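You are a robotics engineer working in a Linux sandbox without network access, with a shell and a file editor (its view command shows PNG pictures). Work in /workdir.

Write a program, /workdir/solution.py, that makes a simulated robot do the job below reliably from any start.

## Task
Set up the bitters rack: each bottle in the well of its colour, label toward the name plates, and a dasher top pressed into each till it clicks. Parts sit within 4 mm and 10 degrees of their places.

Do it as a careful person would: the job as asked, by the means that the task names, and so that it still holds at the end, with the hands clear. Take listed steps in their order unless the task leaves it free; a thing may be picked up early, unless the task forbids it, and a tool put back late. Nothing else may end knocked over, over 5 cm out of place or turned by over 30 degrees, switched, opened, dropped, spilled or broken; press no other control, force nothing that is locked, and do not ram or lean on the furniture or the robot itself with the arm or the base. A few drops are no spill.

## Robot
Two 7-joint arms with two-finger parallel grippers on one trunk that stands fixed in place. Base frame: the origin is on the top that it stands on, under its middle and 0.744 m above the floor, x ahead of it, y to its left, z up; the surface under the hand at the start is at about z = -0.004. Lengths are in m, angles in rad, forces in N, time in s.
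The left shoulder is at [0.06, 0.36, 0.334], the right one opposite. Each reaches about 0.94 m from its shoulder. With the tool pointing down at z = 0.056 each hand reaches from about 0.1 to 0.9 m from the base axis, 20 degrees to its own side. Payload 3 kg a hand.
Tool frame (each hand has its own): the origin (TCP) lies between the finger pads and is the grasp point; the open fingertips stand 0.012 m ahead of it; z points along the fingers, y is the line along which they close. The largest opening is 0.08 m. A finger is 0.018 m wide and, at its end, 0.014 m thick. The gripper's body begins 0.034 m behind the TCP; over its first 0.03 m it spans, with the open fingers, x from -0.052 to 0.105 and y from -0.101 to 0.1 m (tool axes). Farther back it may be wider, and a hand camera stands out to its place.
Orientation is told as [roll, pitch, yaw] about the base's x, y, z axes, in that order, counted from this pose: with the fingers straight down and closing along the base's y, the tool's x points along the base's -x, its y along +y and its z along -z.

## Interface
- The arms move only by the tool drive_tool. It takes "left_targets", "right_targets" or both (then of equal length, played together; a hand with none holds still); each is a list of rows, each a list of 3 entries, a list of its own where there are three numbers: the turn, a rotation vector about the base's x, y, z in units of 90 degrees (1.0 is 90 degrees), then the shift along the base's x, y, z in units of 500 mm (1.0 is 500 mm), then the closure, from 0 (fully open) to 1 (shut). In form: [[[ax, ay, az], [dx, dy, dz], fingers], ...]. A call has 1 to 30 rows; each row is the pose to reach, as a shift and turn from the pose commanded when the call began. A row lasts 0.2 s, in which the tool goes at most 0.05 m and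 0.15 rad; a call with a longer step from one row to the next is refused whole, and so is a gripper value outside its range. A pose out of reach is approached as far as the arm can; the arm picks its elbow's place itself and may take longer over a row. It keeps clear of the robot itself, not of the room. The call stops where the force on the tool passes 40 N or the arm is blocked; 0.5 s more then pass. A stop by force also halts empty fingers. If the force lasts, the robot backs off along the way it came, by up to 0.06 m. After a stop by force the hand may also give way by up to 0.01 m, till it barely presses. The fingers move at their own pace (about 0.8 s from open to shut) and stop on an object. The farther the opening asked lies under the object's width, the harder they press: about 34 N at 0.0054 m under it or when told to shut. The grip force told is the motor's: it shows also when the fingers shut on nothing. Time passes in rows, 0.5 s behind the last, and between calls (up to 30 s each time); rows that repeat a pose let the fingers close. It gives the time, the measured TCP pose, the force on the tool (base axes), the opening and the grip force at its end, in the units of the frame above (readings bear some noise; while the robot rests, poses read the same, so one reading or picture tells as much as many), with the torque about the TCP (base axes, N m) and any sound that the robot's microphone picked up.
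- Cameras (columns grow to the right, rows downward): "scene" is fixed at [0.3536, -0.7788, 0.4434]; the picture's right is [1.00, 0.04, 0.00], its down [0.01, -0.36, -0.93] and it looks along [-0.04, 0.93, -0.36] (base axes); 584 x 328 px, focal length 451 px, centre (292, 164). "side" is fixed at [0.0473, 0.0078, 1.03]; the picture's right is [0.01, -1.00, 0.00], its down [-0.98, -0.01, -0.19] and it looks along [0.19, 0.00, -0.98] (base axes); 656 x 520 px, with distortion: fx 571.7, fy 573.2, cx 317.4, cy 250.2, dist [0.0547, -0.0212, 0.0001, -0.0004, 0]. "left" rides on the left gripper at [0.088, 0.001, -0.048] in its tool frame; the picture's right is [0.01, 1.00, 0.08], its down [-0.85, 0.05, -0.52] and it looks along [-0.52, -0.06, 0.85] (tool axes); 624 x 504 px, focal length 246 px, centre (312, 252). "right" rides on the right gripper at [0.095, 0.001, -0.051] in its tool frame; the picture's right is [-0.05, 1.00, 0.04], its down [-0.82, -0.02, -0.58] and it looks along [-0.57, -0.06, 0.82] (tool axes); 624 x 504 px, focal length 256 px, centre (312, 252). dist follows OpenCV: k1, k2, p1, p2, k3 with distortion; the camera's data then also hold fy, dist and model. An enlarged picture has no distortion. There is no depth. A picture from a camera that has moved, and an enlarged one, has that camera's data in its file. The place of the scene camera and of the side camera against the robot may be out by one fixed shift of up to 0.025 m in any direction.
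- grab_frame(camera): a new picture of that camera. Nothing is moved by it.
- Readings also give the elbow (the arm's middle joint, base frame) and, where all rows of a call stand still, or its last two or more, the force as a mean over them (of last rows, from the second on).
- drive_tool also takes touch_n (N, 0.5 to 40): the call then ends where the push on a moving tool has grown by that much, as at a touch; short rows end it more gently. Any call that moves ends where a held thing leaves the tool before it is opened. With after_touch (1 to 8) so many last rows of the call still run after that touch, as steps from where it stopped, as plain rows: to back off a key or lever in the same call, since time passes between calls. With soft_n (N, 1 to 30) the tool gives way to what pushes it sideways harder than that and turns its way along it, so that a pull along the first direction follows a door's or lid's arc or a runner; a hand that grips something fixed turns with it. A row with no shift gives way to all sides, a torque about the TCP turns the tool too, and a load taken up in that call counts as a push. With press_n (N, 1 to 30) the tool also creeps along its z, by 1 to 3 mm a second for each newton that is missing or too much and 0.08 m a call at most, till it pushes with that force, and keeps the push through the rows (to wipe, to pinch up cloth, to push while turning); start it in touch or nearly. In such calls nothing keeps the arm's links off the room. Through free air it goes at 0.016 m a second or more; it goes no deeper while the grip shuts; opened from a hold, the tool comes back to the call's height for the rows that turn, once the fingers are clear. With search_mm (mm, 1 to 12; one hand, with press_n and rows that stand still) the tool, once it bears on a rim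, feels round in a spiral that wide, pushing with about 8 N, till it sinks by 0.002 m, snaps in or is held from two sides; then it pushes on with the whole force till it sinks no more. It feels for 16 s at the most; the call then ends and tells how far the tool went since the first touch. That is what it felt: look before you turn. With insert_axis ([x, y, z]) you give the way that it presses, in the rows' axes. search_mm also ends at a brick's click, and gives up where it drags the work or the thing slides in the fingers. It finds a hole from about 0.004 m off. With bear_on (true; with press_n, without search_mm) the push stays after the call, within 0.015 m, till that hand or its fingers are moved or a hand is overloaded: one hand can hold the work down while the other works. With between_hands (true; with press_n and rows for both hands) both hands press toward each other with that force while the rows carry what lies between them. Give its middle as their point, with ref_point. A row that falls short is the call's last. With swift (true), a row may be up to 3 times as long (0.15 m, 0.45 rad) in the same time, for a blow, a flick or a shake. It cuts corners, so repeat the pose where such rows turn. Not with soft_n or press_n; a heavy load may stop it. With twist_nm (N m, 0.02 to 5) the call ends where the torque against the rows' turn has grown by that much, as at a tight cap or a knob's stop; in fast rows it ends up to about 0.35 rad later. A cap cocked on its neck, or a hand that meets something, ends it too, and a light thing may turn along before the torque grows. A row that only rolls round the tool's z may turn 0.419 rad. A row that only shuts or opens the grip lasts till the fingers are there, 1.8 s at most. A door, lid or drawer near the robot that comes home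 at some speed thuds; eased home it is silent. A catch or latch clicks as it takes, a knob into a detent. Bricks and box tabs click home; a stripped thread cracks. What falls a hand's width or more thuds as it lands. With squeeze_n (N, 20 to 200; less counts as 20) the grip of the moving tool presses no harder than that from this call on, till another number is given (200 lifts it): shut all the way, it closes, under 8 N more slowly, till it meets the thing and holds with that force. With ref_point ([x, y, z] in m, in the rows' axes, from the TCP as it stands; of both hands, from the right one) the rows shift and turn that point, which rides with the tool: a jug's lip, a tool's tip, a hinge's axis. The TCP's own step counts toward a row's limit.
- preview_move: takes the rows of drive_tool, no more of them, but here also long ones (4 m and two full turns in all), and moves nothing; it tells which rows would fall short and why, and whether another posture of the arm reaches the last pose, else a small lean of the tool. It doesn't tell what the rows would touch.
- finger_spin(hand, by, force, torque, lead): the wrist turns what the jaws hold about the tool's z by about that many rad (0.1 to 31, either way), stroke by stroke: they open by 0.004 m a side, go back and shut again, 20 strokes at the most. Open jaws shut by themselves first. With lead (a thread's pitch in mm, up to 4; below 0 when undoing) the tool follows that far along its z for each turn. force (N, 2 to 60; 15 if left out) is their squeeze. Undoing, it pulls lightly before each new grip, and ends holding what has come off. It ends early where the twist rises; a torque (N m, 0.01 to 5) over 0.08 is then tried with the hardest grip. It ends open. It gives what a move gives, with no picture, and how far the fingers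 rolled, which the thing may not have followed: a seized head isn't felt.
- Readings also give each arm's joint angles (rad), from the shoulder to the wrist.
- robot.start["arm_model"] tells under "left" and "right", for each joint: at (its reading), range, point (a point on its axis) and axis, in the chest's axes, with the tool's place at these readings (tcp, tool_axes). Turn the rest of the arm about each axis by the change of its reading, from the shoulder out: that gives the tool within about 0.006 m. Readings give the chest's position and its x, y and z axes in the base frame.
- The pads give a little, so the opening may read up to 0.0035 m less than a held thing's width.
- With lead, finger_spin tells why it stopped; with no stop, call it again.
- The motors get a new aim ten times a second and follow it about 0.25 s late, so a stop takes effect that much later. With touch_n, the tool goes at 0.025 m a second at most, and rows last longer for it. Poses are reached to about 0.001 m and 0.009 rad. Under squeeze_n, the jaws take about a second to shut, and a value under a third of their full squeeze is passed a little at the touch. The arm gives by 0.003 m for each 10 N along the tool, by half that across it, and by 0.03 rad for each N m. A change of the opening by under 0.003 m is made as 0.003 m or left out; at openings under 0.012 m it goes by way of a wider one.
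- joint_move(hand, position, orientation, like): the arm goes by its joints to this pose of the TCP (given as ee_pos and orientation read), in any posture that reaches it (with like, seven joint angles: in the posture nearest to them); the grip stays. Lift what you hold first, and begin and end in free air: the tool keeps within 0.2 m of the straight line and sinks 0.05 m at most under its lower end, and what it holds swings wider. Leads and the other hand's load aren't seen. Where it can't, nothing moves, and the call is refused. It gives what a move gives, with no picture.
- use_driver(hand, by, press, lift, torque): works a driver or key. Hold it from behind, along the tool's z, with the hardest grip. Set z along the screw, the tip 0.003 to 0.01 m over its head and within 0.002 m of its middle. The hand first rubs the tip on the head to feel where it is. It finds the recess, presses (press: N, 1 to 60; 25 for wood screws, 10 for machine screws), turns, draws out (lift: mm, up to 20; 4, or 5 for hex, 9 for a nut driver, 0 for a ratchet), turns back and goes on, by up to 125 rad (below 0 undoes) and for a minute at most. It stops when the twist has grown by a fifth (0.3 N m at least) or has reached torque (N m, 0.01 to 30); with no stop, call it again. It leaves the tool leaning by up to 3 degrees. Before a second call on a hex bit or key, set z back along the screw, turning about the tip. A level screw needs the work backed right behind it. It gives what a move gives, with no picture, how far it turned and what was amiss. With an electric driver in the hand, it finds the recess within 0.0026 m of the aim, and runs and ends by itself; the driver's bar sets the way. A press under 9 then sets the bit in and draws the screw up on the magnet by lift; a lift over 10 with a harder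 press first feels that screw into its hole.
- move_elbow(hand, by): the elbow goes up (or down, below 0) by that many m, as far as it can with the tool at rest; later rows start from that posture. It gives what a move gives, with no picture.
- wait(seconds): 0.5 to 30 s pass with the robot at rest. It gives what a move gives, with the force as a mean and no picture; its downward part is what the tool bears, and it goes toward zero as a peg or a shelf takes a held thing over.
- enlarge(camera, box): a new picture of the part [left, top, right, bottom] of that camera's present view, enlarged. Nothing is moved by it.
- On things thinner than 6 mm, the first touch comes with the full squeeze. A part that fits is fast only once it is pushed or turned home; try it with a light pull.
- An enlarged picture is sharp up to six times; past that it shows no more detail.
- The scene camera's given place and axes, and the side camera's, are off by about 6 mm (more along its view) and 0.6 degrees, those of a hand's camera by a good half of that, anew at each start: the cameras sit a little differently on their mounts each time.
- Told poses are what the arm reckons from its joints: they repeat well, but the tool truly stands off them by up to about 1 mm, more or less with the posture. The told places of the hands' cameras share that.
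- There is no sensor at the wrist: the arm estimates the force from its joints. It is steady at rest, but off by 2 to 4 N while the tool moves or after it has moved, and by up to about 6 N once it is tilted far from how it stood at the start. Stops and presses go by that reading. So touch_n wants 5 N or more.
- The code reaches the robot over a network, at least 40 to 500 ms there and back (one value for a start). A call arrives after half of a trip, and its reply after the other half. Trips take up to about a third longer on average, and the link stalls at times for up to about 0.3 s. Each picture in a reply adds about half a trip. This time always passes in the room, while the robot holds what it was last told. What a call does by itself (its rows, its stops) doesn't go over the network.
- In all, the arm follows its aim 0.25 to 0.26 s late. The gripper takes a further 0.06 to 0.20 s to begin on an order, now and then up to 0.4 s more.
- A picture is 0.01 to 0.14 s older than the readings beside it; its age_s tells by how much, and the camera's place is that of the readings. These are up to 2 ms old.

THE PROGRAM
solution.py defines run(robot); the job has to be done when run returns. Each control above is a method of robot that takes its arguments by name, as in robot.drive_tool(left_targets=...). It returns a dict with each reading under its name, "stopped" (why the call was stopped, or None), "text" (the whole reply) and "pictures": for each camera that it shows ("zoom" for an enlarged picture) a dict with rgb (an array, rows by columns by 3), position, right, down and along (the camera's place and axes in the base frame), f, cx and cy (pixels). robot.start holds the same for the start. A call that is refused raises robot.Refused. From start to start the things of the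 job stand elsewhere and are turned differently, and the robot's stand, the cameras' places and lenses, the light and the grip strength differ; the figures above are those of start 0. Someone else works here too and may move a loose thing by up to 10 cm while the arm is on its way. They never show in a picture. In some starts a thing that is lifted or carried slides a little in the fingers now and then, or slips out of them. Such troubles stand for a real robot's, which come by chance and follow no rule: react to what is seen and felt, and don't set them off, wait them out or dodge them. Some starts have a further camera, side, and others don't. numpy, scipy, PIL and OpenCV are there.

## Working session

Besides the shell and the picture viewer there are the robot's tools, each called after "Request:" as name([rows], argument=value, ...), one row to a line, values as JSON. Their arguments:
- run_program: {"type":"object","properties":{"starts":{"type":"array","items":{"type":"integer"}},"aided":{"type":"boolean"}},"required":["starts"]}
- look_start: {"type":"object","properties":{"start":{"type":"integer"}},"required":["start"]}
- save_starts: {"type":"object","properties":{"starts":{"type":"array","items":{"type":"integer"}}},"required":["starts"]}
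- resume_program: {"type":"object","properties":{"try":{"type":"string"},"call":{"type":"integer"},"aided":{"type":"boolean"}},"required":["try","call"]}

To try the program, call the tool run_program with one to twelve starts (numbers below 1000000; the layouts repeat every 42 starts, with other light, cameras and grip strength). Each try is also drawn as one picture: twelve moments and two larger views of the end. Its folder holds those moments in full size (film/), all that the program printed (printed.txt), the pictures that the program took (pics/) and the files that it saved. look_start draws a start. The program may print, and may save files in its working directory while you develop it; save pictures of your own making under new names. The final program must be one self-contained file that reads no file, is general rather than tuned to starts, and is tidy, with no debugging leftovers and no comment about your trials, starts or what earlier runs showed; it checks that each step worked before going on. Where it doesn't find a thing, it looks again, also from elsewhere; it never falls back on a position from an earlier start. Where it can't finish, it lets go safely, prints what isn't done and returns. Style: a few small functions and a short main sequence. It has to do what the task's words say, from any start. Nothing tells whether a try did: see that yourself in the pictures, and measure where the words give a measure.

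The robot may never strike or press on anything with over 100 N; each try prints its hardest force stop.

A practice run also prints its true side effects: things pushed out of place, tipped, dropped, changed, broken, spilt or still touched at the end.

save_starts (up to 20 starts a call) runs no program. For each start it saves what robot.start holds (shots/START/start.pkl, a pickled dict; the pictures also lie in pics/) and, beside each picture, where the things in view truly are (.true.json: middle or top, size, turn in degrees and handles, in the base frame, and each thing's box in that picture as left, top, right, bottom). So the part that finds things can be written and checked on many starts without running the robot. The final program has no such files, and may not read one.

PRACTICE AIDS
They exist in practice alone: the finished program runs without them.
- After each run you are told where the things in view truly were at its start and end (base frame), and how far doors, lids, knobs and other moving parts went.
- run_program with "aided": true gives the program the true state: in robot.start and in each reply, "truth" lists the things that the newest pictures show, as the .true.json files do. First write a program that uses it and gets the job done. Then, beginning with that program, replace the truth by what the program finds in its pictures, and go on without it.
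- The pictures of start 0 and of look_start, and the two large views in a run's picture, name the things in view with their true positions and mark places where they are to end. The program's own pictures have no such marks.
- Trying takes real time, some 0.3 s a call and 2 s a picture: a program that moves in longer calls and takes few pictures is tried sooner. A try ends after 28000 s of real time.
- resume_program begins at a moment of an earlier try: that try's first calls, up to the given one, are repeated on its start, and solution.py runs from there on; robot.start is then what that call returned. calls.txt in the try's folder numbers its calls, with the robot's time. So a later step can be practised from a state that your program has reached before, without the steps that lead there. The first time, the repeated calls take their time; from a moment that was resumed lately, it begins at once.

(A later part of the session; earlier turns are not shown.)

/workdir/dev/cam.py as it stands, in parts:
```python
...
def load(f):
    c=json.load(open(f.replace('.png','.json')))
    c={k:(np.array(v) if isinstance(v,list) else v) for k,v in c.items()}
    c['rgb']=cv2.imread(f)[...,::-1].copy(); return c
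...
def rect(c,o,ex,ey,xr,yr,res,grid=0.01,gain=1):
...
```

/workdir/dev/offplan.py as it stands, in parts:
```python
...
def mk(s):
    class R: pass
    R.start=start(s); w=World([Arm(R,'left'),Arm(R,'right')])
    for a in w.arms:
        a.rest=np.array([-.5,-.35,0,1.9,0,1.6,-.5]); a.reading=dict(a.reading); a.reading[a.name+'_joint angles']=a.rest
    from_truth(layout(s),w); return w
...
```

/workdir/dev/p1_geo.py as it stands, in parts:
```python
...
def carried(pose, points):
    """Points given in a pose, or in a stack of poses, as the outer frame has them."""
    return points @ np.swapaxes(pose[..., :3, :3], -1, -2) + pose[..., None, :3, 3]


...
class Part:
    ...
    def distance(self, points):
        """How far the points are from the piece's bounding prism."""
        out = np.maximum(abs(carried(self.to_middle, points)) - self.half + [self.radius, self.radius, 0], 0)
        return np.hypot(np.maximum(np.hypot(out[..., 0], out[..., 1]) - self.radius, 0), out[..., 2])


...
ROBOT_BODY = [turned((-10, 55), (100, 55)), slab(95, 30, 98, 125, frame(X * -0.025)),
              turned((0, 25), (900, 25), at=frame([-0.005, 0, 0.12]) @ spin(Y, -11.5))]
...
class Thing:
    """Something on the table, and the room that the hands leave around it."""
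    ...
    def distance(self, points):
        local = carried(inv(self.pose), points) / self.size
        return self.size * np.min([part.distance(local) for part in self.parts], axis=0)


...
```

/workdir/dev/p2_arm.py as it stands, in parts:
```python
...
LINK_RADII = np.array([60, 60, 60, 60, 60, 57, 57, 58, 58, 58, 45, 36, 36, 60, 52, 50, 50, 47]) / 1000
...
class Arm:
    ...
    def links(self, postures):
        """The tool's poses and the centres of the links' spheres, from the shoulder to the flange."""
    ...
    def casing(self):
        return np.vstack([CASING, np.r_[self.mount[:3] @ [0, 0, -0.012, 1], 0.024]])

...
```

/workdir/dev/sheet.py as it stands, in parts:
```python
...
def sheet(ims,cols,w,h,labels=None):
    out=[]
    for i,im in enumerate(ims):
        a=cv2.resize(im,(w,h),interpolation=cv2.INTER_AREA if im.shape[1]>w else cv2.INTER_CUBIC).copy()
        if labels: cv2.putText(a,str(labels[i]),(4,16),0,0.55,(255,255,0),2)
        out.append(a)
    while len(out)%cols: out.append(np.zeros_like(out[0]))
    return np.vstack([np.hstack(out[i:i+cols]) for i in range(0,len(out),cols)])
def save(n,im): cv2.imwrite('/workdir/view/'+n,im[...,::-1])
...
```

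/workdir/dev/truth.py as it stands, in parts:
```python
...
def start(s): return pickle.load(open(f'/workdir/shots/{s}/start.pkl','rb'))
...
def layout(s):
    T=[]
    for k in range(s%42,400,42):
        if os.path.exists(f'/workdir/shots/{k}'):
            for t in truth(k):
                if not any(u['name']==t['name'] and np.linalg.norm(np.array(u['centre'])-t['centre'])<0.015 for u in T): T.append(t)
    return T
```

```bash
cd /workdir/dev; cat p4_look.py p4_aided.py p5_job.py debug.py
```

```text
# ---------------------------------------------------------------- pictures

class View:
    """A picture from a hand's camera."""

    def __init__(self, arm, picture):
        self.arm, self.told, self.tool, self.width = arm, camera_pose(picture), arm.pose, arm.width
        self.rgb, self.focal, self.centre = picture["rgb"], picture["f"], np.array([picture["cx"], picture["cy"]])

    def project(self, points):
        error = self.arm.mount_error
        local = carried(inv(self.told @ frame(error[:3], error[3:])), points)
        return self.centre - 0.5 + self.focal * local[..., :2] / np.maximum(local[..., 2:], 1e-3)


def wide_view(arm):
    return View(arm, arm.robot.grab_frame(camera=arm.name)["pictures"][arm.name])


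def close_view(arm, points, border=12):
    """An enlarged picture of the part of the view that holds the points."""
    lens, size = arm.lens, np.array(arm.lens["rgb"].shape[1::-1])
    local = carried(inv(arm.pose @ arm.mount), points)
    pixels = [lens["cx"], lens["cy"]] + lens["f"] * local[:, :2] / np.maximum(local[:, 2:], 1e-3)
    half = size * np.clip(((np.ptp(pixels, axis=0) / 2 + border) / size).max(), 1 / 12, 0.49)
    middle = np.clip((pixels.min(axis=0) + pixels.max(axis=0)) / 2, half, size - half)
    box = np.r_[middle - half, middle + half].astype(int).tolist()
    return View(arm, arm.robot.enlarge(camera=arm.name, box=box)["pictures"]["zoom"])


def extent(thing):
    return thing.point(np.vstack([part.points for part in thing.parts]))


def aim_camera(world, arms, thing, target, eyes, costs, turns=range(0, 360, 30)):
    """Takes a camera to the best of the eyes from which nothing hides the target; returns its arm."""
    sights = target + (eyes - target)[:, None] * np.linspace(0.1, 0.9, 20)[:, None]
    costs = costs + np.minimum(4 * crowding(sights, 0.0, world.obstacles(but=thing), 0.015), 6)
    choices = []
    for arm in arms:
        goals = np.array([lookout(arm, eye, target, spin(UP, turn)[:3, 1]) for eye in eyes for turn in turns])
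        totals, postures = reach(world, arm, goals, goals, np.repeat(costs, len(turns)), world.obstacles(), room=0.03)
        choices.append((totals.min(), arm, postures[totals.argmin()]))
    cost, arm, posture = min(choices, key=lambda choice: choice[0])
    if np.isinf(cost):
        raise Setback(f"no camera gets near the {thing.name}")
    travel(world, arm, posture)
    return arm


def dome(target, distance, azimuths, leans):
    """Points at a distance above a target, at these azimuths and leans from the vertical, in degrees."""
    return np.array([target + distance * (spin(UP, azimuth) @ spin(Y, lean))[:3, 2]
                     for azimuth, lean in product(azimuths, leans)])


LOOKOUTS = (((0.32, 0.5, 0.52), (0.3, 0.25, 0)), ((0.42, 0.15, 0.46), (0.42, 0.1, 0)), ((0.2, 0.12, 0.42), (0.12, 0.08, 0)))
def tpose(t):
    s=SZ[0]; n=t['name']; c=np.array(t['centre']); y=np.radians(t['yaw'])
    if n=='dasher top': return lying(c,y) if t['tilt']>60 else frame(c,UP*y)
    if 'bottle' in n and t['tilt']>30: raise SystemExit('bottle fell')
    return frame([c[0],c[1],t['foot_top_z'][0]],UP*y)
SZ=[1]
def survey(world):
    T=[]
    for arm in world.arms:
        for eye,target in LOOKOUTS[::-1]:
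            m=[1,arm.side,1]; G=lookout(arm,np.multiply(eye,m),np.multiply(target,m),Y)[None]
            travel(world,arm,reach(world,arm,G,G,0,world.obstacles())[1][0]); TAG[0]='survey'; wide_view(arm)
            for t in LOG[-1]['truth']:
                if not any(u['name']==t['name'] and norm(np.array(u['centre'])-t['centre'])<.01 for u in T): T.append(t)
    first=world.rack is None
    r=[t for t in T if t['name']=='bitters rack'][0]; s=SZ[0]=r['size'][0]/.35
    world.rack=Thing('rack',RACK,tpose(r),s); world.fixtures=[]; world.loose_tops=[t for t in world.loose_tops if holder(world,t)]
    for t in T:
        n=t['name']
        if n=='leaflet': world.fixtures.append(Thing(n,LEAFLET,tpose(t)@frame(-Y*t['size'][1]/2),t['size'][0]/.434,.012))
        if n=='dasher block': world.fixtures.append(Thing(n,BLOCK_ON_EDGE if t['tilt']==90 else BLOCK,tpose(t),s,.004))
        if n=='dasher top' and t['centre'][2]<.08: world.loose_tops.append(Thing(n,TOP,tpose(t),s))
        if 'bottle' in n and not holder(world,world.bottles.get(n.split()[0],0)): world.bottles[n.split()[0]]=Thing(n,BOTTLE,tpose(t),s)
    if first:
        target=world.rack.point([0,-.02,.038])
        for arm in world.arms[::-1]:
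            for azimuth,turn in ((180,0),(-90,80),(90,-80)):
                aim_camera(world,[arm],world.rack,target,dome(target,.3,azimuth+np.array([-25,0,25]),[25]),0,turn+np.array([-20,0,20]))
                TAG[0]='calib'; close_view(arm,extent(world.rack))
def nearest(thing,P=None):
    P=thing.point([0,0,.052] if thing.parts is BOTTLE else [0,0,.019] if thing.parts is RACK else [0,0,0]) if P is None else P
    c=[t for t in LOG[-1]['truth'] if thing.name in t['name'] and norm(t['centre']-P)<.025]
    if not c: raise Setback(thing.name+' has moved')
    return c[0]
def examine(world,thing):
    if thing.parts is TOP:
        arm=aim_camera(world,world.arms,thing,thing.place,dome(thing.place,.27,range(0,360,60),(3,20)),np.tile([0,1],6))
        TAG[0]='top'; close_view(arm,extent(thing)); thing.pose=tpose(nearest(thing))
    else:
        target=thing.point(UP*.055); az=np.arange(0,360,30); cost=np.zeros(12)
        for k in range(2):
            eyes=dome(target,.27,az,[35])
            arm=aim_camera(world,world.arms,thing,target,eyes,cost)
            TAG[0]='bottle'; v=close_view(arm,extent(thing)); thing.pose=tpose(nearest(thing))
            cost=-10*norm(eyes-v.told[:3,3],axis=1)
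    thing.known=True
def recheck(world,arm,thing):
    TAG[0]='wide'; wide_view(arm); TAG[0]='re_'+thing.name.split()[-1]; close_view(arm,extent(thing)); thing.pose=tpose(nearest(thing))
def check_hold(arm,extra=None):
    h=arm.held; w=replace(h,pose=arm.pose@h.pose); c=UP*.052 if h.parts is BOTTLE else UP*0
    TAG[0]='held_'+h.name.split()[-1]; close_view(arm,extent(w) if extra is None else np.vstack([extent(w),extra.point(BOTTLE[1].points)])); LOG[-1]['guess']=w.pose
    t=nearest(w); d=t['centre']-w.point(c); yaw=np.degrees(np.arctan2(w.pose[1,0],w.pose[0,0]))
    print('   hold',h.name,(arm.pose[:3,:3].T@d*1000).round(1),'tilt',t['tilt'],'dyaw',round((t['yaw']-yaw+180)%360-180))
    if extra is not None: extra.pose=tpose(nearest(extra))
    h.pose=inv(arm.pose)@frame(d)@w.pose
# ---------------------------------------------------------------- handling

def holder(world, thing):
    return next((arm for arm in world.arms if arm.held is thing), None)


def fetch(world, pick):
    """Carries out a pick, looking at the thing once more from right above it."""
    arm, thing = pick.arm, pick.thing
    arm.grip(pick.opening)
    travel(world, arm, pick.posture)
    recheck(world, arm, thing)
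    hover, grip = thing.pose @ pick.hover, thing.pose @ pick.grip
    if norm((hover - arm.aim)[:3, 3]) > 0.007 or norm(turn_between(hover, arm.aim)) > 0.2:
        raise Setback(f"the {thing.name} has moved")
    if not (arm.drive(hover) and arm.drive(grip, step=0.005, touch_n=8)):
        arm.drive(hover)
        raise Setback(f"the fingers did not get round the {thing.name}")
    arm.grip(0.0)
    if arm.width < 0.008:
        arm.grip(pick.opening)
        arm.drive(hover)
        raise Setback(f"the fingers missed the {thing.name}")
    arm.held, thing.pose = thing, inv(arm.pose) @ thing.pose
    arm.drive(hover, step=0.012)
    return arm


def bring_over(world, arm, places, costs=0.0):
    """Carries the held thing to just above the best of the places; returns which that is."""
    goals = np.array(places) @ inv(arm.held.pose)
    costs, postures = reach(world, arm, goals, raised(goals, HOVER), costs, world.obstacles(), arm.width + 0.012)
    if np.isinf(costs.min()):
        raise Setback(f"the {arm.held.name} cannot be put down from this grip")
    travel(world, arm, postures[costs.argmin()])
    return costs.argmin()


def lower(arm, place, start, beyond):
    """Lowers the held thing from `start` above its place until it bears; returns how far above that it is."""
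    goal = place @ inv(arm.held.pose)
    arm.drive(raised(goal, start), step=0.012)
    arm.drive(raised(goal, -beyond), step=0.003, touch_n=7)
    return (arm.pose - goal)[2, 3]


def let_go(arm):
    thing, arm.held = arm.held, None
    thing.pose = arm.pose @ thing.pose
    arm.grip(arm.width + 0.012)
    arm.drive(raised(arm.aim, HOVER), step=0.012)


def rack_bottle(world, arm, flavour):
    """Stands the held bottle in its well."""
    bottle = arm.held
    bring_over(world, arm, [world.well(flavour)])
    recheck(world, arm, world.rack)
    check_hold(arm)
    if lower(arm, world.well(flavour), 0.035, 0.004) > 0.005:
        arm.drive(raised(arm.aim, 0.03), step=0.012)
        raise Setback(f"the {bottle.name} caught on the rim of its well")
    let_go(arm)
    world.racked.add(flavour)
    recheck(world, arm, bottle)


def shift_top(world, arm):
    """Lays the held top where it can be picked for setting."""
    top = arm.held
    spots, costs = handy_spots(filled(world), top, set(FLAVOURS) - world.topped)
    lower(arm, spots[bring_over(world, arm, spots, costs)], 0.012, 0.0)
    let_go(arm)
    top.known = False


def set_top(world, arm):
    """Stands the held top in the neck of a bottle that has none."""
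    top = arm.held
    flavours, places = zip(*seats(world, sorted(world.racked - world.topped)))
    choice = bring_over(world, arm, places, seat_costs(flavours))
    bottle, place = world.bottles[flavours[choice]], places[choice]
    recheck(world, arm, bottle)
    arm.drive(raised(place @ inv(top.pose), 0.022), step=0.012)
    check_hold(arm, bottle)
    place[:3, 3] = world.seated_top(flavours[choice]).place
    if lower(arm, place, 0.016, -0.001) > 0.006:
        arm.drive(raised(arm.aim, 0.03), step=0.012)
        raise Setback(f"the top caught on the rim of the {bottle.name}")
    let_go(arm)
    world.loose_tops.remove(top)
    world.topped.add(flavours[choice])


def seat_costs(flavours):
    """The middle bottles come first, while the hand still has room beside them."""
    return np.array([0.5 * abs(FLAVOURS.index(flavour) - 2) for flavour in flavours])


def press_top(world, flavour):
    """Pushes a top home with the shut fingertips, and listens for its click."""
    def over_spout(turn):
        return frame(world.seated_top(flavour).point(UP * SPOUT_TIP) + UP * 0.02) @ spin(UP, turn) @ DOWNWARD

    turns = np.arange(0, 360, 30)
    goals = np.array([over_spout(turn) for turn in turns])
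    choices = [(*reach(world, arm, goals, raised(goals, 0.03), 0, world.obstacles(), 0.0), arm) for arm in world.arms]
    costs, postures, arm = min(choices, key=lambda choice: choice[0].min())
    arm.grip(0.0)
    travel(world, arm, postures[costs.argmin()])
    recheck(world, arm, world.bottles[flavour])
    start = over_spout(turns[costs.argmin()])
    arm.drive(start)
    arm.drive(raised(start, -0.024), step=0.001, touch_n=31)
    if arm.reading.get("heard"):
        world.clicked.add(flavour)
    arm.drive(raised(start, 0.03))
    if flavour not in world.clicked:
        raise Setback(f"no click from the top of the {flavour} bottle")


# ---------------------------------------------------------------- the job

def filled(world):
    """The world as it will be with every bottle in its well."""
    return replace(world, bottles={key: replace(bottle, pose=world.well(key)) for key, bottle in world.bottles.items()})


def plan_shift(world, top):
    spots, costs = handy_spots(filled(world), top, set(FLAVOURS) - world.topped)
    return plan_pick(world, top, shifting_grips(top), spots, costs) if len(spots) else None


def rescue_tops(world):
    """Moves those tops away from the rack that its bottles would hem in."""
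    for top in world.loose_tops:
        if world.rack.distance(top.place[None])[0] < 0.09:
            now, later = (plan_pick(state, top, shifting_grips(top)) for state in (world, filled(world)))
            if now and (not later or later.cost > max(now.cost + 1.5, 7)):
                pick = plan_shift(world, top)
                if pick:
                    shift_top(world, fetch(world, pick))


def next_bottle(world):
    waiting = {flavour: bottle for flavour, bottle in world.bottles.items() if flavour not in world.racked}
    for flavour, bottle in waiting.items():
        if holder(world, bottle):
            return rack_bottle(world, holder(world, bottle), flavour)
    rescue_tops(world)
    for flavour, bottle in waiting.items():
        if not bottle.known:
            examine(world, bottle)
        pick = plan_pick(world, bottle, [neck_grips(bottle)], [world.well(flavour)])
        if pick:
            return rack_bottle(world, fetch(world, pick), flavour)
    raise Setback("no grip reaches the remaining bottles")


def next_top(world):
    for top in world.loose_tops:
        if holder(world, top):
            return set_top(world, holder(world, top))
    flavours, places = zip(*seats(world, sorted(world.racked - world.topped)))
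    pick = cheapest(plan_pick(world, top, [setting_grips(top)], places, seat_costs(flavours)) for top in world.loose_tops)
    if pick:
        return set_top(world, fetch(world, pick))
    pick = cheapest(plan_shift(world, top) for top in world.loose_tops)
    if not pick:
        raise Setback("no grip reaches the remaining tops")
    shift_top(world, fetch(world, pick))


def rise(world):
    for arm in world.arms:
        arm.drive(raised(arm.aim, 0.42 - arm.aim[2, 3]))
        eye, target = np.multiply(LOOKOUTS[0], [1, arm.side, 1])
        arm.rest = arm.solve(lookout(arm, eye, target, Y)[None], arm.joints[None])[0][0]


def run(robot):
    world = World([Arm(robot, "left"), Arm(robot, "right")])
    rise(world)
    for _ in range(6):
        try:
            survey(world)
            while len(world.topped) < 5:
                for top in world.loose_tops:
                    if not top.known and not any(arm.held for arm in world.arms):
                        examine(world, top)
                (next_bottle if len(world.racked) < 5 else next_top)(world)
            for flavour in FLAVOURS:
                if flavour not in world.clicked:
                    press_top(world, flavour)
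            break
        except (Setback, robot.Refused) as trouble:
            print("SETBACK", trouble)
    travel(world, world.arms[0], world.arms[0].rest)
    print("clicked", len(world.clicked))


import pickle,time,sys
LOG=[];TAG=[''];_run=run
class Spy:
    def __init__(s,r): s.r=r; s.start=r.start; s.Refused=r.Refused; s.S=dict(r.start); s.n=0
    def __getattr__(s,n):
        def call(**k):
            s.n+=1
            try: r=getattr(s.r,n)(**k)
            except s.r.Refused as e:
                print('  REFUSED',n,e,{a:np.round(b,3).tolist() if a!='hand' and a!='camera' else b for a,b in k.items() if 'targets' not in a},s.S.get(k.get('hand','')+'_joint angles')); raise
            if r['pictures']:
                h=k['camera']; f=sys._getframe(2); tag=TAG[0] or f.f_code.co_name
                LOG.append(dict(tag=tag,arm=h,truth=r.get('truth'),call=s.n,reading={a:b for a,b in s.S.items() if a.startswith(h)}))
            elif n!='preview_move':
                s.S.update(r); h=k.get('hand') or ('left' if 'left_targets' in k else 'right')
                ex={a:b for a,b in r.items() if not a.startswith(('stopped','text','time','truth','pictures','chest','left_','right_','left joints','right joints','stops so'))}
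                st=r['stopped'] if r['stopped'] and 'as much as was asked' not in r['stopped'] else ''
                if n=='joint_move' and abs(np.array(k['like'])-r[h+'_joint angles']).max()>.3: ex['posture']=(np.round(k['like'],2).tolist(),r[h+'_joint angles'])
                if ex or st: print('  !',s.n,r['time'],n,h,st,ex)
            return r
        return call
def _wrap(name,fmt):
    f=globals()[name]
    def g(*a,**k):
        r=f(*a,**k); print(f'[{SPY.n} {SPY.S["time"]}]',name,fmt(a,r)); return r
    globals()[name]=g
_wrap('fetch',lambda a,r:f'{a[1].thing.name} {r.name} cost {a[1].cost:.1f} w {r.width} at {r.pose[:3,3]} tilt {np.degrees(np.arccos(-r.pose[2,2])):.0f}')
_wrap('lower',lambda a,r:f'{r*1000:.1f}')
def run(robot):
    global SPY
    SPY=Spy(robot); t=time.time()
    try: _run(SPY)
    finally:
        pickle.dump(LOG,open('log.pkl','wb')); print('real %.0f cpu %.0f'%(time.time()-t,time.process_time()))
```

```bash
cd /workdir/runs/009_start0; ls . film | head -40; cat printed.txt | cut -c1-400 | head -60; head -5 calls.txt
```

```text
.:
calls.txt
film
film.png
log.pkl
pics
printed.txt
solution.py

film:
00_0s.png
01_23s.png
02_52s.png
03_79s.png
04_105s.png
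05_136s.png
06_184s.png
07_233s.png
08_295s.png
09_366s.png
10_463s.png
11_566s.png
[56 115.7] fetch orange bitters bottle right cost 2.0 w 0.0198 at [0.3235 0.3385 0.1394] tilt 0
   hold orange bitters bottle [0.4 0.9 0.1] tilt 0 dyaw 0
[64 128.7] lower 21.0
SETBACK the orange bitters bottle caught on the rim of its well
   hold orange bitters bottle [ 0.1 -0.3 -0.9] tilt 0 dyaw -1
[88 168.7] lower 0.5
  REFUSED joint_move it found no way there; nothing moved {'hand': 'left', 'position': [0.239, -0.256, 0.14], 'orientation': [-0.0, -0.0, -0.297], 'like': [1.273, 0.519, 0.017, 1.859, -0.012, 0.763, 0.999]} [0.412, 0.082, 0.045, 1.984, 0.038, 1.325, 0.286]
SETBACK it found no way there; nothing moved
  REFUSED joint_move it found no way there; nothing moved {'hand': 'left', 'position': [0.239, -0.256, 0.14], 'orientation': [-0.0, -0.0, -0.297], 'like': [1.254, 0.52, 0.036, 1.859, -0.026, 0.763, 1.008]} [0.417, 0.08, 0.04, 1.986, 0.033, 1.326, 0.291]
SETBACK it found no way there; nothing moved
[187 375.7] fetch celery bitters bottle left cost 1.8 w 0.0198 at [ 0.2387 -0.2557  0.14  ] tilt 0
   hold celery bitters bottle [ 0.5  0.3 -0.5] tilt 0 dyaw 0
[195 390.3] lower 0.9
  REFUSED joint_move it found no way there; nothing moved {'hand': 'right', 'position': [-0.434, 0.024, 0.695], 'orientation': [-1.162, -0.75, 2.417], 'like': [0.382, -1.329, 0.954, 1.278, 0.506, 1.338, -0.016]} [0.206, -0.843, 0.243, 0.946, -0.368, 2.08, -0.775]
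SETBACK it found no way there; nothing moved
SETBACK the right arm has no clear way
  REFUSED joint_move it found no way there; nothing moved {'hand': 'left', 'position': [-0.003, 0.111, 0.898], 'orientation': [1.804, -0.396, -2.999], 'like': [2.076, -1.089, 0.017, 2.154, -1.323, 0.758, -0.106]} [2.051, -0.497, 0.454, 1.965, -0.906, 0.641, 0.145]
SETBACK it found no way there; nothing moved
  ! 277 565.4 joint_move left  {'posture': ([1.49, -1.1, 0.58, 1.86, -0.6, 0.42, -0.06], [1.857, -0.88, 0.571, 1.801, -1.155, 0.672, 0.215])}
  REFUSED joint_move it found no way there; nothing moved {'hand': 'left', 'position': [-0.025, 0.045, 0.916], 'orientation': [1.518, -0.745, -2.546], 'like': [1.421, -0.835, 0.33, 1.829, -0.779, 0.937, 0.028]} [1.857, -0.88, 0.571, 1.801, -1.155, 0.672, 0.215]
real 435 cpu 105
Traceback (most recent call last):
  File "solution.py", line 883, in run
    try: _run(SPY)
         ~~~~^^^^^
  File "solution.py", line 848, in run
    travel(world, world.arms[0], world.arms[0].rest)
    ~~~~~~^^^^^^^^^^^^^^^^^^^^^^^^^^^^^^^^^^^^^^^^^^
  File "solution.py", line 433, in travel
    follow(mover, posture)
    ~~~~~~^^^^^^^^^^^^^^^^
  File "solution.py", line 421, in follow
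    follow(arm, (arm.joints + posture) / 2)
    ~~~~~~^^^^^^^^^^^^^^^^^^^^^^^^^^^^^^^^^
  File "solution.py", line 421, in follow
    follow(arm, (arm.joints + posture) / 2)
    ~~~~~~^^^^^^^^^^^^^^^^^^^^^^^^^^^^^^^^^
  File "solution.py", line 424, in follow
    arm.swing(posture)
    ~~~~~~~~~^^^^^^^^^
  File "solution.py", line 270, in swing
    reply = self.robot.joint_move(hand=self.name, position=goal[:3, 3].tolist(),
  File "solution.py", line 859, in call
    try: r=getattr(s.r,n)(**k)
           ~~~~~~~~~~~~~~^^^^^
Refused: it found no way there; nothing moved
1 1.8 s drive_tool
2 3.8 s drive_tool
3 6.0 s joint_move
4 8.4 s joint_move
5 8.9 s grab_frame
```

View /workdir/start0/pics/000_scene.png

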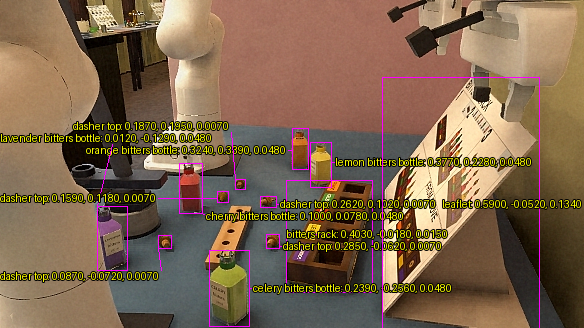

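View /workdir/runs/009_start0/film.png

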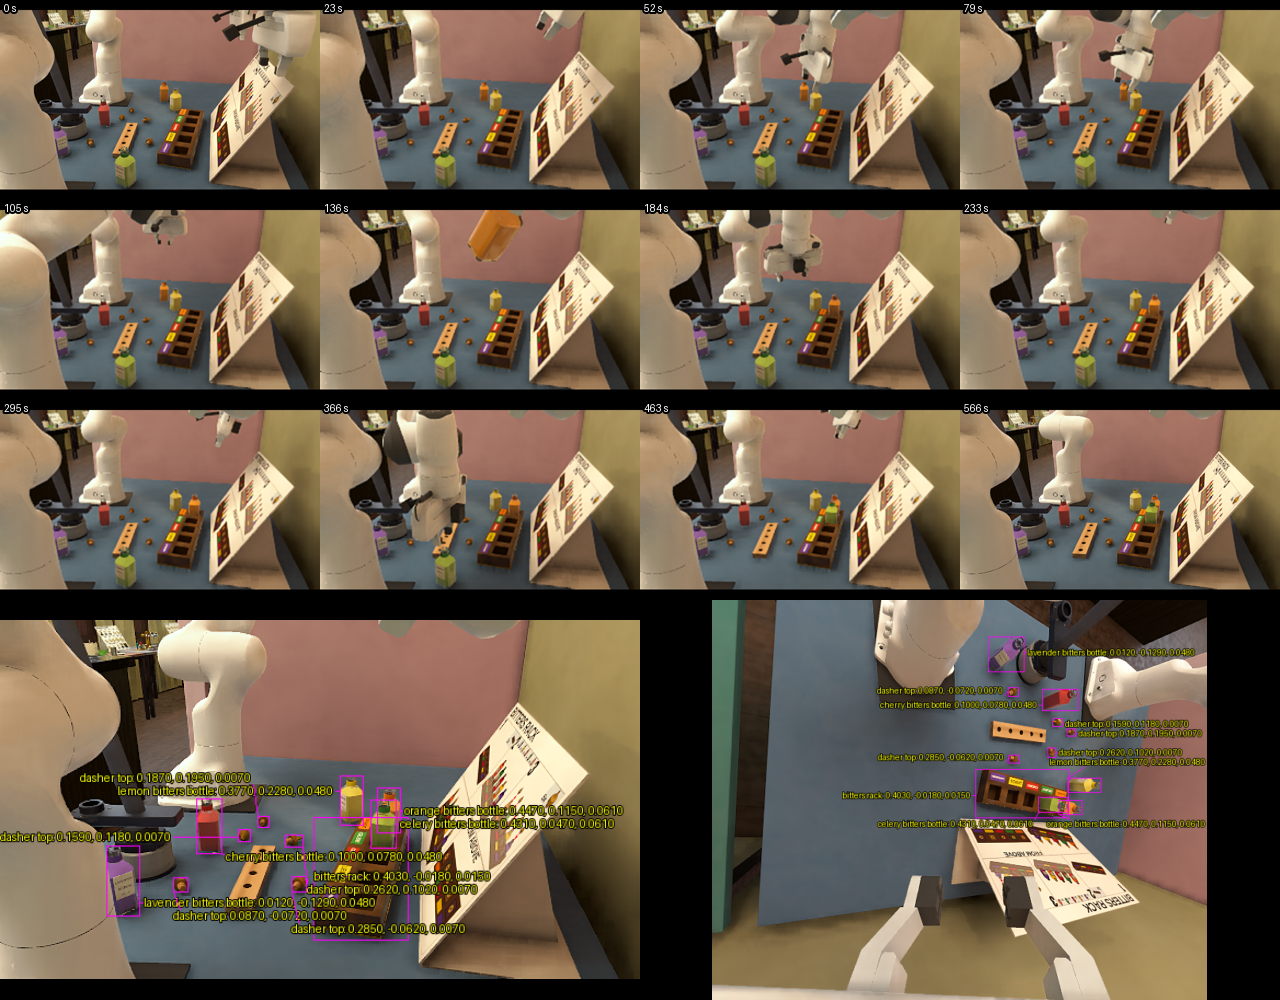

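```bash
cd /workdir/dev; cat truth.py offplan.py off2.py cam.py show.py sheet.py; cat ../runs/009_start0/calls.txt | awk '{printf "%s:%s ", $1,$4}' | head -c 3000
```

```text
import json,glob,pickle,numpy as np
def truth(s):
    T=[]
    for f in sorted(glob.glob(f'/workdir/shots/{s}/pics/*.true.json')):
        for t in json.load(open(f))['things']:
            if not any(u['name']==t['name'] and u.get('centre')==t.get('centre') for u in T): T.append(t)
    return T
def start(s): return pickle.load(open(f'/workdir/shots/{s}/start.pkl','rb'))
import os
def layout(s):
    T=[]
    for k in range(s%42,400,42):
        if os.path.exists(f'/workdir/shots/{k}'):
            for t in truth(k):
                if not any(u['name']==t['name'] and np.linalg.norm(np.array(u['centre'])-t['centre'])<0.015 for u in T): T.append(t)
    return T
import sys,time
for f in ('p1_geo','p2_arm','p3_plan'): exec(open(f'/workdir/dev/{f}.py').read())
from truth import layout,start
def from_truth(T,world):
    r=[t for t in T if t['name']=='bitters rack'][0]; z=r['foot_top_z'][0]; s=r['size'][0]/.35
    st=lambda t:frame(t['centre'][:2]+[z],UP*np.radians(t['yaw']))
    world.rack=Thing('rack',RACK,st(r),s)
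    for t in T:
        n=t['name']
        if n=='leaflet': k=t['size'][0]/.434; world.fixtures.append(Thing(n,LEAFLET,st(t)@frame(-Y*t['size'][1]/2),k,.012))
        if n=='dasher block': world.fixtures.append(Thing(n,BLOCK_ON_EDGE if t['tilt']==90 else BLOCK,st(t),s,.004))
        if n=='dasher top': world.loose_tops.append(Thing('top',TOP,lying(t['centre'][:2]+[z+.011*s],np.radians(t['yaw'])),s))
        if 'bottle' in n: world.bottles[n.split()[0]]=Thing(n,BOTTLE,st(t),s)
def mk(s):
    class R: pass
    R.start=start(s); w=World([Arm(R,'left'),Arm(R,'right')])
    for a in w.arms:
        a.rest=np.array([-.5,-.35,0,1.9,0,1.6,-.5]); a.reading=dict(a.reading); a.reading[a.name+'_joint angles']=a.rest
    from_truth(layout(s),w); return w
if __name__=='__main__':
  for s in eval(sys.argv[1]):
    w=mk(s); t0=time.time(); out=[]
    f=lambda p:'--' if p is None else f'{p.arm.name[0]}{p.cost:.1f}'
    for k,b in w.bottles.items(): out.append(f(plan_transfer(w,b,neck_grips(b),[w.well(k)])))
    out.append('| early')
    for t in w.loose_tops: out.append(f(plan_transfer(w,t,shifting_grips(t),[t.pose])))
    for k,b in w.bottles.items(): b.pose=w.well(k)
    out.append('| late')
    for t in w.loose_tops: out.append(f(plan_transfer(w,t,shifting_grips(t),[t.pose])))
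    out.append('| direct')
    for t in w.loose_tops: out.append(f(plan_transfer(w,t,setting_grips(t),[p for _,p in seats(w,FLAVOURS)])))
    out.append('| last')
    for k in FLAVOURS:
        w.topped=set(FLAVOURS)-{k}
        out.append('%.1f'%min(reach(w,a,np.array([p for _,p in seats(w,[k])])@setting_grips(t)[0][0],0,w.obstacles(),HOVER)[0].min() for a in w.arms))
    print(s,*out,'%.0fs'%(time.time()-t0),flush=True)
from offplan import *
from sheet import sheet,save
def pc(w,t):
    return [min(reach(w,a,t.pose@g.poses,g.costs,w.obstacles(but=t),HOVER,g.width+g.play)[0].min() for a in w.arms) for g in shifting_grips(t)]
ims=[];lab=[]
for s in range(42):
    w=mk(s); e=[pc(w,t) for t in w.loose_tops]; old=[replace(b) for b in w.bottles.values()]
    for k,b in w.bottles.items(): b.pose=w.well(k)
    l=[pc(w,t) for t in w.loose_tops]
    for t,a,b in zip(w.loose_tops,e,l):
        if min(b)>8:
            B=w.bottles; w.bottles={}; n=pc(w,t); w.bottles=B
            print(s,t.place.round(3),np.degrees(np.arctan2(t.pose[1,2],t.pose[0,2])).round(),'early',np.round(a,1),'late',np.round(b,1),'none',np.round(n,1))
            if min(a+b)>0:
                g=np.linspace(.16,-.16,240); P=grid(g,g,[0])+t.place; im=np.full((len(P),3),255,np.uint8)
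                for h,c in((0,190),(.05,130),(.11,60)):
                    for o in w.obstacles(but=t): im[o.distance(P+UP*h)<.002]=c
                for o in old: im[o.distance(P)<.001]=(0,0,255)
                im[t.distance(P)<.0001]=(255,0,0); ims.append(im.reshape(240,240,3)); lab.append(s)
save('a.png',sheet(ims,7,240,240,lab))
import json,cv2,numpy as np
def load(f):
    c=json.load(open(f.replace('.png','.json')))
    c={k:(np.array(v) if isinstance(v,list) else v) for k,v in c.items()}
    c['rgb']=cv2.imread(f)[...,::-1].copy(); return c
def proj(c,P):
    d=P-c['position']; z=d@c['along']
    return np.stack([c['cx']+c['f']*(d@c['right'])/z,c['cy']+c['f']*(d@c['down'])/z],-1)
def rect(c,o,ex,ey,xr,yr,res,grid=0.01,gain=1):
    xs=np.arange(xr[0],xr[1],res); ys=np.arange(yr[1],yr[0],-res)
    X,Y=np.meshgrid(xs,ys); uv=(proj(c,np.array(o)+X[...,None]*np.array(ex)+Y[...,None]*np.array(ey))-.5).astype(np.float32)
    im=np.clip(cv2.remap(c['rgb'],uv[...,0],uv[...,1],cv2.INTER_CUBIC)*float(gain),0,255).astype(np.uint8)
    if grid:
        for x in np.arange(np.ceil(xr[0]/grid),xr[1]/grid):
            u=int(round((x*grid-xr[0])/res))
            if x%2==0: cv2.putText(im,str(int(round(x*grid*1000))),(u-10,12),0,.38,(255,255,0),1)
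            for y in np.arange(np.ceil(yr[0]/grid),yr[1]/grid):
                v=int(round((yr[1]-y*grid)/res)); cv2.circle(im,(u,v),1,(0,255,255),-1)
                cv2.putText(im,str(int(round(y*grid*1000))),(0,v+4),0,.38,(255,255,0),1)
    return im
import sys,glob
from sheet import *
def fit(i,w,h):
    k=min(w/i.shape[1],h/i.shape[0]); a=cv2.resize(i,(int(i.shape[1]*k),int(i.shape[0]*k)),interpolation=cv2.INTER_AREA)
    o=np.zeros((h,w,3),np.uint8); o[:a.shape[0],:a.shape[1]]=a; return o
if __name__=='__main__':
    out,cols,w=sys.argv[1],int(sys.argv[2]),int(sys.argv[3]); fs=sys.argv[4:]
    h=int(w*504/624)
    save(out,sheet([fit(cv2.imread(f)[...,::-1],w,h) for f in fs],cols,w,h,[f.split('/')[-1][:-4] for f in fs]))
from truth import *
import cv2,sys
def sheet(ims,cols,w,h,labels=None):
    out=[]
    for i,im in enumerate(ims):
        a=cv2.resize(im,(w,h),interpolation=cv2.INTER_AREA if im.shape[1]>w else cv2.INTER_CUBIC).copy()
        if labels: cv2.putText(a,str(labels[i]),(4,16),0,0.55,(255,255,0),2)
        out.append(a)
    while len(out)%cols: out.append(np.zeros_like(out[0]))
    return np.vstack([np.hstack(out[i:i+cols]) for i in range(0,len(out),cols)])
def save(n,im): cv2.imwrite('/workdir/view/'+n,im[...,::-1])
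if __name__=='__main__':
    for k in range(4):
        ss=list(range(k*12,min(k*12+12,42)))
        save(f'side{k}.jpg',sheet([start(s)['pictures']['side']['rgb'] for s in ss],4,492,390,ss))
1:drive_tool 2:drive_tool 3:joint_move 4:joint_move 5:grab_frame 6:joint_move 7:grab_frame 8:joint_move 9:grab_frame 10:joint_move 11:joint_move 12:grab_frame 13:joint_move 14:grab_frame 15:joint_move 16:grab_frame 17:joint_move 18:enlarge 19:joint_move 20:enlarge 21:joint_move 22:enlarge 23:joint_move 24:joint_move 25:enlarge 26:joint_move 27:joint_move 28:enlarge 29:joint_move 30:joint_move 31:enlarge 32:joint_move 33:enlarge 34:joint_move 35:enlarge 36:joint_move 37:enlarge 38:joint_move 39:enlarge 40:joint_move 41:enlarge 42:joint_move 43:enlarge 44:joint_move 45:enlarge 46:drive_tool 47:joint_move 48:joint_move 49:joint_move 50:joint_move 51:grab_frame 52:enlarge 53:drive_tool 54:drive_tool 55:drive_tool 56:drive_tool 57:joint_move 58:joint_move 59:joint_move 60:grab_frame 61:enlarge 62:enlarge 63:drive_tool 64:drive_tool 65:drive_tool 66:joint_move 67:joint_move 68:joint_move 69:joint_move 70:grab_frame 71:joint_move 72:grab_frame 73:joint_move 74:grab_frame 75:joint_move 76:grab_frame 77:joint_move 78:grab_frame 79:joint_move 80:grab_frame 81:joint_move 82:joint_move 83:joint_move 84:grab_frame 85:enlarge 86:enlarge 87:drive_tool 88:drive_tool 89:drive_tool 90:drive_tool 91:grab_frame 92:enlarge 93:joint_move 94:joint_move 95:joint_move 96:joint_move 97:enlarge 98:joint_move 99:enlarge 100:joint_move 101:enlarge 102:joint_move 103:enlarge 104:joint_move 105:enlarge 106:joint_move 107:joint_move 108:joint_move 109:enlarge 110:joint_move 111:enlarge 112:drive_tool 113:joint_move 114:joint_move 115:joint_move 116:grab_frame 117:joint_move 118:grab_frame 119:joint_move 120:grab_frame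 121:joint_move 122:joint_move 123:grab_frame 124:joint_move 125:grab_frame 126:joint_move 127:grab_frame 128:joint_move 129:enlarge 130:joint_move 131:enlarge 132:joint_move 133:enlarge 134:joint_move 135:enlarge 136:joint_move 137:enlarge 138:joint_move 139:joint_move 140:joint_move 141:enlarge 142:joint_move 143:enlarge 144:drive_tool 145:joint_move 146:joint_move 147:joint_move 148:grab_frame 149:joint_move 150:grab_frame 151:joint_move 152:grab_frame 153:joint_move 154:joint_move 155:grab_frame 156:joint_move 157:grab_frame 158:joint_move 159:grab_frame 160:joint_move 161:enlarge 162:joint_move 163:enlarge 164:joint_move 165:enlarge 166:joint_move 167:enlarge 168:joint_move 169:enlarge 170:joint_move 171:joint_move 172:joint_move 173:enlarge 174:joint_move 175:enlarge 176:drive_tool 177:joint_move 178:joint_move 179:joint_move 180:grab_frame 181:enlarge 182:drive_tool 183:drive_tool 184:drive_tool 185:drive_tool 186:joint_move 187:joint_move 188:joint_move 189:grab_frame 190:enlarge 191:enlarge 192:drive_tool 193:drive_tool 194:drive_tool 195:drive_tool 196:grab_frame 197:enlarge 198:joint_move 199:enlarge 200:joint_move 201:joint_move 202:joint_move 203:joint_move 204:joint_move 205:joint_move 206:joint_move 207:grab_frame 208:joint_move 209:grab_frame 210:joint_move 211:grab_frame 212:joint_move 213:grab_frame 214:joint_move 215:grab_frame 216:joint_move 217
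```

```bash
cd /workdir/dev; cat > ortho.py <<'E'
from truth import *
from cam import *
from sheet import sheet,save
ims=[];ss=list(range(0,42,2))
for s in ss:
    S=start(s); out=None
    for h in ('left','right'):
        c={k:np.array(v) for k,v in S['pictures'][h].items()}
        im=rect(c,[0,0,-.004],[0,-1,0],[1,0,0],(-1,1),(-.3,1.0),.008,0)
        if out is None: out=im
        else: out[:,125:]=im[:,125:]
    for x in (0.6,0.7,0.8): out[int((1-x)/.008),::3]=(255,0,0)
    for y in (-.8,.8): out[::3,int((1-y)/.008)]=(255,0,0)
    for t in layout(s):
        cv2.circle(out,(int((1-t['centre'][1])/.008),int((1-t['centre'][0])/.008)),2,(0,255,0),-1)
    ims.append(out)
save('a.jpg',sheet(ims,5,300,195,ss))
E
python3 ortho.py
```

```text
(no output)
```

View /workdir/view/a.jpg

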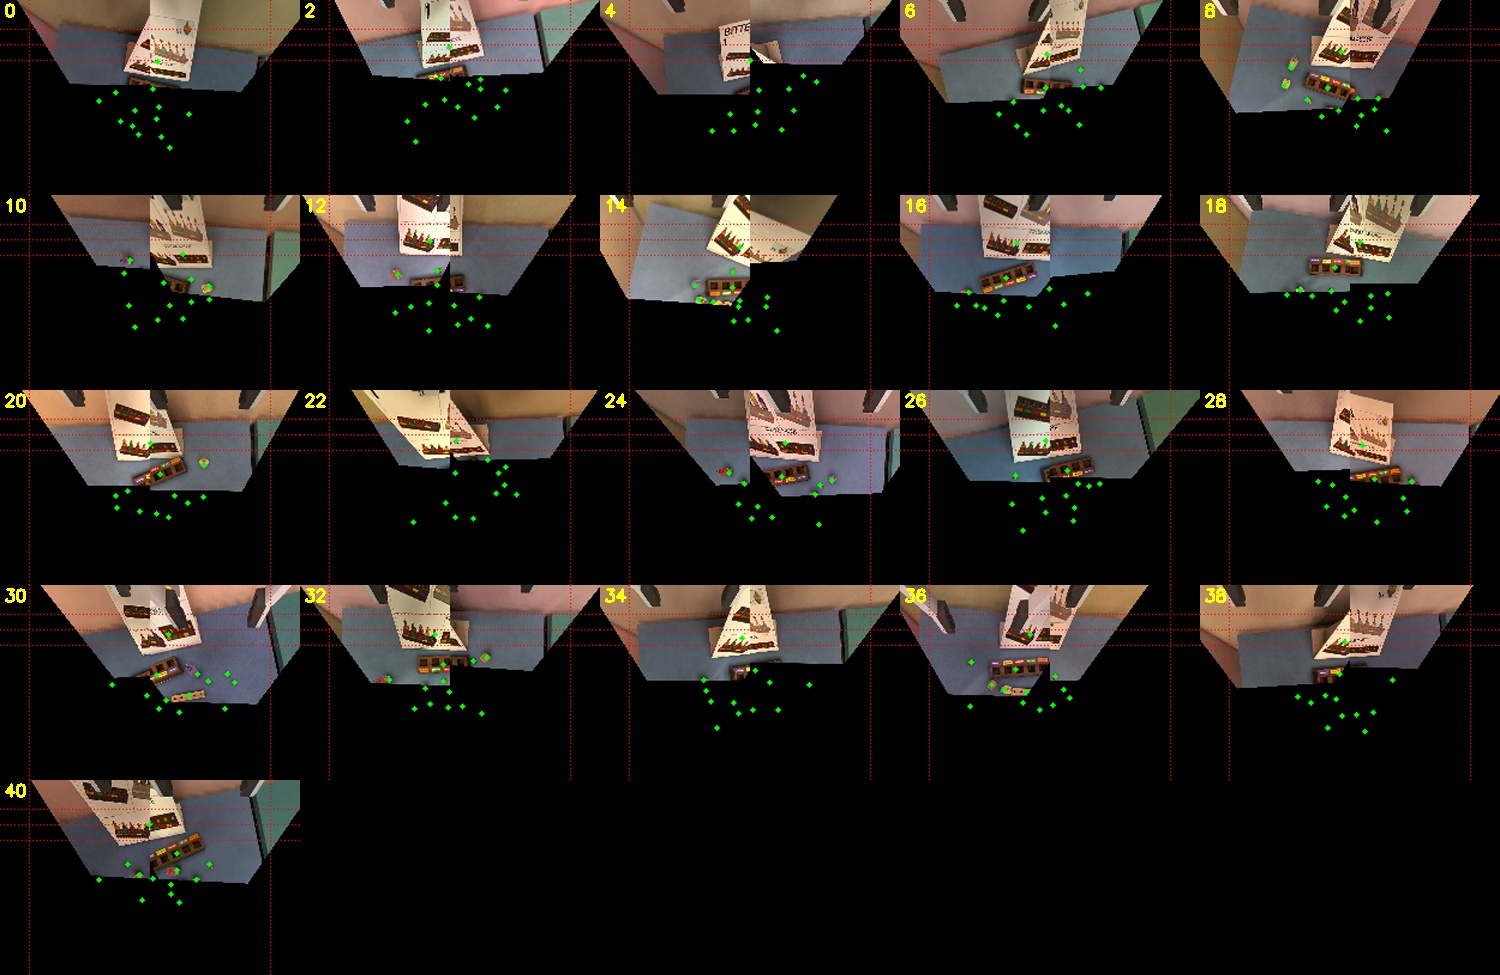

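```bash
cd /workdir/dev; cat > t1.py <<'E'
from offplan import *
import pickle
np.set_printoptions(precision=3,suppress=True,linewidth=160)
L=pickle.load(open('../runs/009_start0/log.pkl','rb'))
for l in L:
    if l['call'] in (111,125,127,143,157,159,175,180,189,199): print(l['call'],l['tag'],l['arm'],l['reading'][l['arm']+'_joint angles'],l['reading'][l['arm']+'_ee_pos'])
w=mk(0); A,B=w.arms
qr=np.array([l for l in L if l['call']==159][0]['reading']['right_joint angles'])
P=np.linspace([0.412, 0.082, 0.045, 1.984, 0.038, 1.325, 0.286],[1.273, 0.519, 0.017, 1.859, -0.012, 0.763, 0.999],9)
pose,li=A.links(P); p2,l2=B.links(qr[None])
m=np.concatenate([li,carried(pose,A.casing()[:,:3])],1); t=np.concatenate([l2,carried(p2,B.casing()[:,:3])],1); r=np.r_[LINK_RADII,A.casing()[:,3]]
g=norm(m[:,:,None]-t[:,None],axis=3)-r[:,None]-r
for k in range(9): print(pose[k,:3,3],g[k].min().round(3),np.unravel_index(g[k].argmin(),g[k].shape),(Thing('r',ROBOT_BODY[:3],np.eye(4)).distance(m[k])-r).min().round(3))
print(np.array([[start(s)[h+'_ee_pos'] for h in('left','right')] for s in range(60)]).reshape(60,6).min(0),np.array([[start(s)[h+'_ee_pos'] for h in('left','right')] for s in range(60)]).reshape(60,6).max(0))
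print(np.abs([start(s)[h+'_orientation'] for h in('left','right') for s in range(60)]).max(0))
print(A.low,A.high)
E
OMP_NUM_THREADS=1 python3 t1.py
```

```text
111 bottle right [0.658, -0.133, 0.396, 2.583, -0.175, 1.349, 0.707] [0.2389, -0.1263, 0.1977]
157 survey right [0.483, -0.464, 0.154, 2.555, 0.513, 1.534, 0.403] [0.2473, -0.1042, 0.3245]
159 survey right [0.342, -0.01, 0.026, 1.943, 0.284, 1.58, 0.251] [0.4849, -0.1336, 0.3756]
175 bottle right [0.211, -0.117, -0.215, 2.566, 0.251, 1.426, -0.834] [0.3448, -0.3095, 0.2061]
199 re_bottle left [0.71, 0.117, -0.009, 2.45, 0.005, 0.571, -0.836] [0.4307, 0.0466, 0.1538]
[0.523 0.125 0.31 ] 0.057 (np.int64(39), np.int64(26)) 0.221
[0.513 0.069 0.29 ] 0.012 (np.int64(39), np.int64(26)) 0.223
[0.495 0.013 0.27 ] -0.01 (np.int64(16), np.int64(33)) 0.225
[ 0.47  -0.041  0.249] -0.06 (np.int64(16), np.int64(26)) 0.229
[ 0.437 -0.093  0.228] -0.024 (np.int64(15), np.int64(37)) 0.22
[ 0.397 -0.142  0.206] -0.047 (np.int64(15), np.int64(40)) 0.199
[ 0.35  -0.186  0.184] 0.014 (np.int64(15), np.int64(40)) 0.177
[ 0.297 -0.224  0.162] 0.05 (np.int64(13), np.int64(40)) 0.152
[ 0.239 -0.256  0.14 ] 0.093 (np.int64(39), np.int64(0)) 0.126
[ 0.38  -0.078  0.242  0.366 -0.513  0.241] [0.672 0.498 0.357 0.695 0.094 0.351]
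[0.002 0.002 0.005]
[-2.862 -1.728 -2.862  0.105 -2.862 -0.576 -3.648] [2.862 1.728 2.862 3.037 2.862 3.124 2.077]
```

```bash
cd /workdir/dev; sed -i 's/l\[.call.\]==159/l["call"]==161/; s/in (111,125,127,143,157,159,175,180,189,199)/in (161,182,191)/' t1.py; OMP_NUM_THREADS=1 python3 t1.py | head -12
```

```text
161 survey right [0.003, -0.307, -0.382, 2.077, 0.164, 1.969, -0.443] [0.3817, -0.4565, 0.4434]
182 wide left [1.052, 0.536, 0.255, 1.855, -0.19, 0.777, 1.114] [0.2384, -0.2559, 0.1395]
191 wide left [0.634, 0.122, 0.066, 2.449, -0.012, 0.569, -0.826] [0.4312, 0.0463, 0.1526]
[0.523 0.125 0.31 ] 0.429 (np.int64(39), np.int64(26)) 0.221
[0.513 0.069 0.29 ] 0.378 (np.int64(39), np.int64(26)) 0.223
[0.495 0.013 0.27 ] 0.328 (np.int64(39), np.int64(26)) 0.225
[ 0.47  -0.041  0.249] 0.284 (np.int64(39), np.int64(26)) 0.229
[ 0.437 -0.093  0.228] 0.236 (np.int64(15), np.int64(26)) 0.22
[ 0.397 -0.142  0.206] 0.193 (np.int64(15), np.int64(26)) 0.199
[ 0.35  -0.186  0.184] 0.168 (np.int64(15), np.int64(26)) 0.177
[ 0.297 -0.224  0.162] 0.123 (np.int64(40), np.int64(1)) 0.152
[ 0.239 -0.256  0.14 ] 0.072 (np.int64(16), np.int64(1)) 0.126
```

```bash
cd /workdir/runs; grep -l -i "preview" */solution.py; for r in 004 005 006 007 008; do echo == $r; wc -c ${r}_start0/printed.txt; done; grep -h -i -E "short|body|itself|posture" */printed.txt | cut -c1-420 | head -14
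```

```text
004_start0/solution.py
005_start0/solution.py
009_start0/solution.py
== 004
760 004_start0/printed.txt
== 005
9146 005_start0/printed.txt
== 006
7402 006_start0/printed.txt
== 007
11215 007_start0/printed.txt
== 008
5457 008_start0/printed.txt
{'stopped': None, 'text': 'left hand would fall short: row 2 (row 2: joint 2, 4 at its end (1 is at the shoulder); short by 0.234 m and 0.0 rad; no clear posture reaches the last pose from here)', 'left hand would fall short': 'row 2 (row 2: joint 2, 4 at its end (1 is at the shoulder); short by 0.234 m and 0.0 rad; no clear posture reaches the last pose from here)', 'truth': [{'name': 'bitters rack', 'centre': [0.40
mv t 33.5 None [0.3245, 0.3394, 0.1667] [0.006, -0.002, -0.604] F [-0.6, -1.0, 1.4] w 0.0475 0.1 q [-0.803, -1.14, 1.229, 3.033, 1.185, 1.173, -1.295] fkerr [-0.4  0.4 -0.3] {'left hand out of reach, approached as far as the arm can': "row 7 (row 7: the arm would meet the robot's body; short by 0.021 m and 0.0 rad)"}
mv t 34.6 None [0.3245, 0.3393, 0.1667] [0.006, -0.002, -0.604] F [-0.6, -1.1, 1.4] w 0.0475 0.1 q [-0.801, -1.14, 1.229, 3.033, 1.185, 1.173, -1.295] fkerr [-0.5  0.  -0.3] {'left hand out of reach, approached as far as the arm can': "row 1 (row 1: the arm would meet the robot's body; short by 0.024 m and 0.0 rad)"}
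mv t 37.7 None [0.3245, 0.3393, 0.1667] [0.006, -0.002, -0.604] F [-0.6, -1.1, 1.4] w 0.0 22.2 q [-0.801, -1.14, 1.229, 3.033, 1.185, 1.173, -1.295] fkerr [-0.5  0.  -0.3] {'left hand out of reach, approached as far as the arm can': "row 1 (row 1: the arm would meet the robot's body; short by 0.012 m and 0.0 rad)"}
search 100.0 stopped in row 3 (left hand): the arm was blocked (hand on something o [0.3925, -0.0912, 0.1223] F [-0.6, -0.8, 1.3] w 0.0205  {'left hand out of reach, approached as far as the arm can': "row 3 (row 3: the arm would meet the robot's body; short by 0.0 m and 0.0 rad)", 'the left tool went since the first touch': [-0.0008, -0.0035, 0.0008], 'stops so far': 1}
  ! 277 565.4 joint_move left  {'posture': ([1.49, -1.1, 0.58, 1.86, -0.6, 0.42, -0.06], [1.857, -0.88, 0.571, 1.801, -1.155, 0.672, 0.215])}
    follow(mover, posture)
    follow(arm, (arm.joints + posture) / 2)
    follow(arm, (arm.joints + posture) / 2)
    arm.swing(posture)
                                  orientation=angles.tolist(), like=posture.tolist())
```

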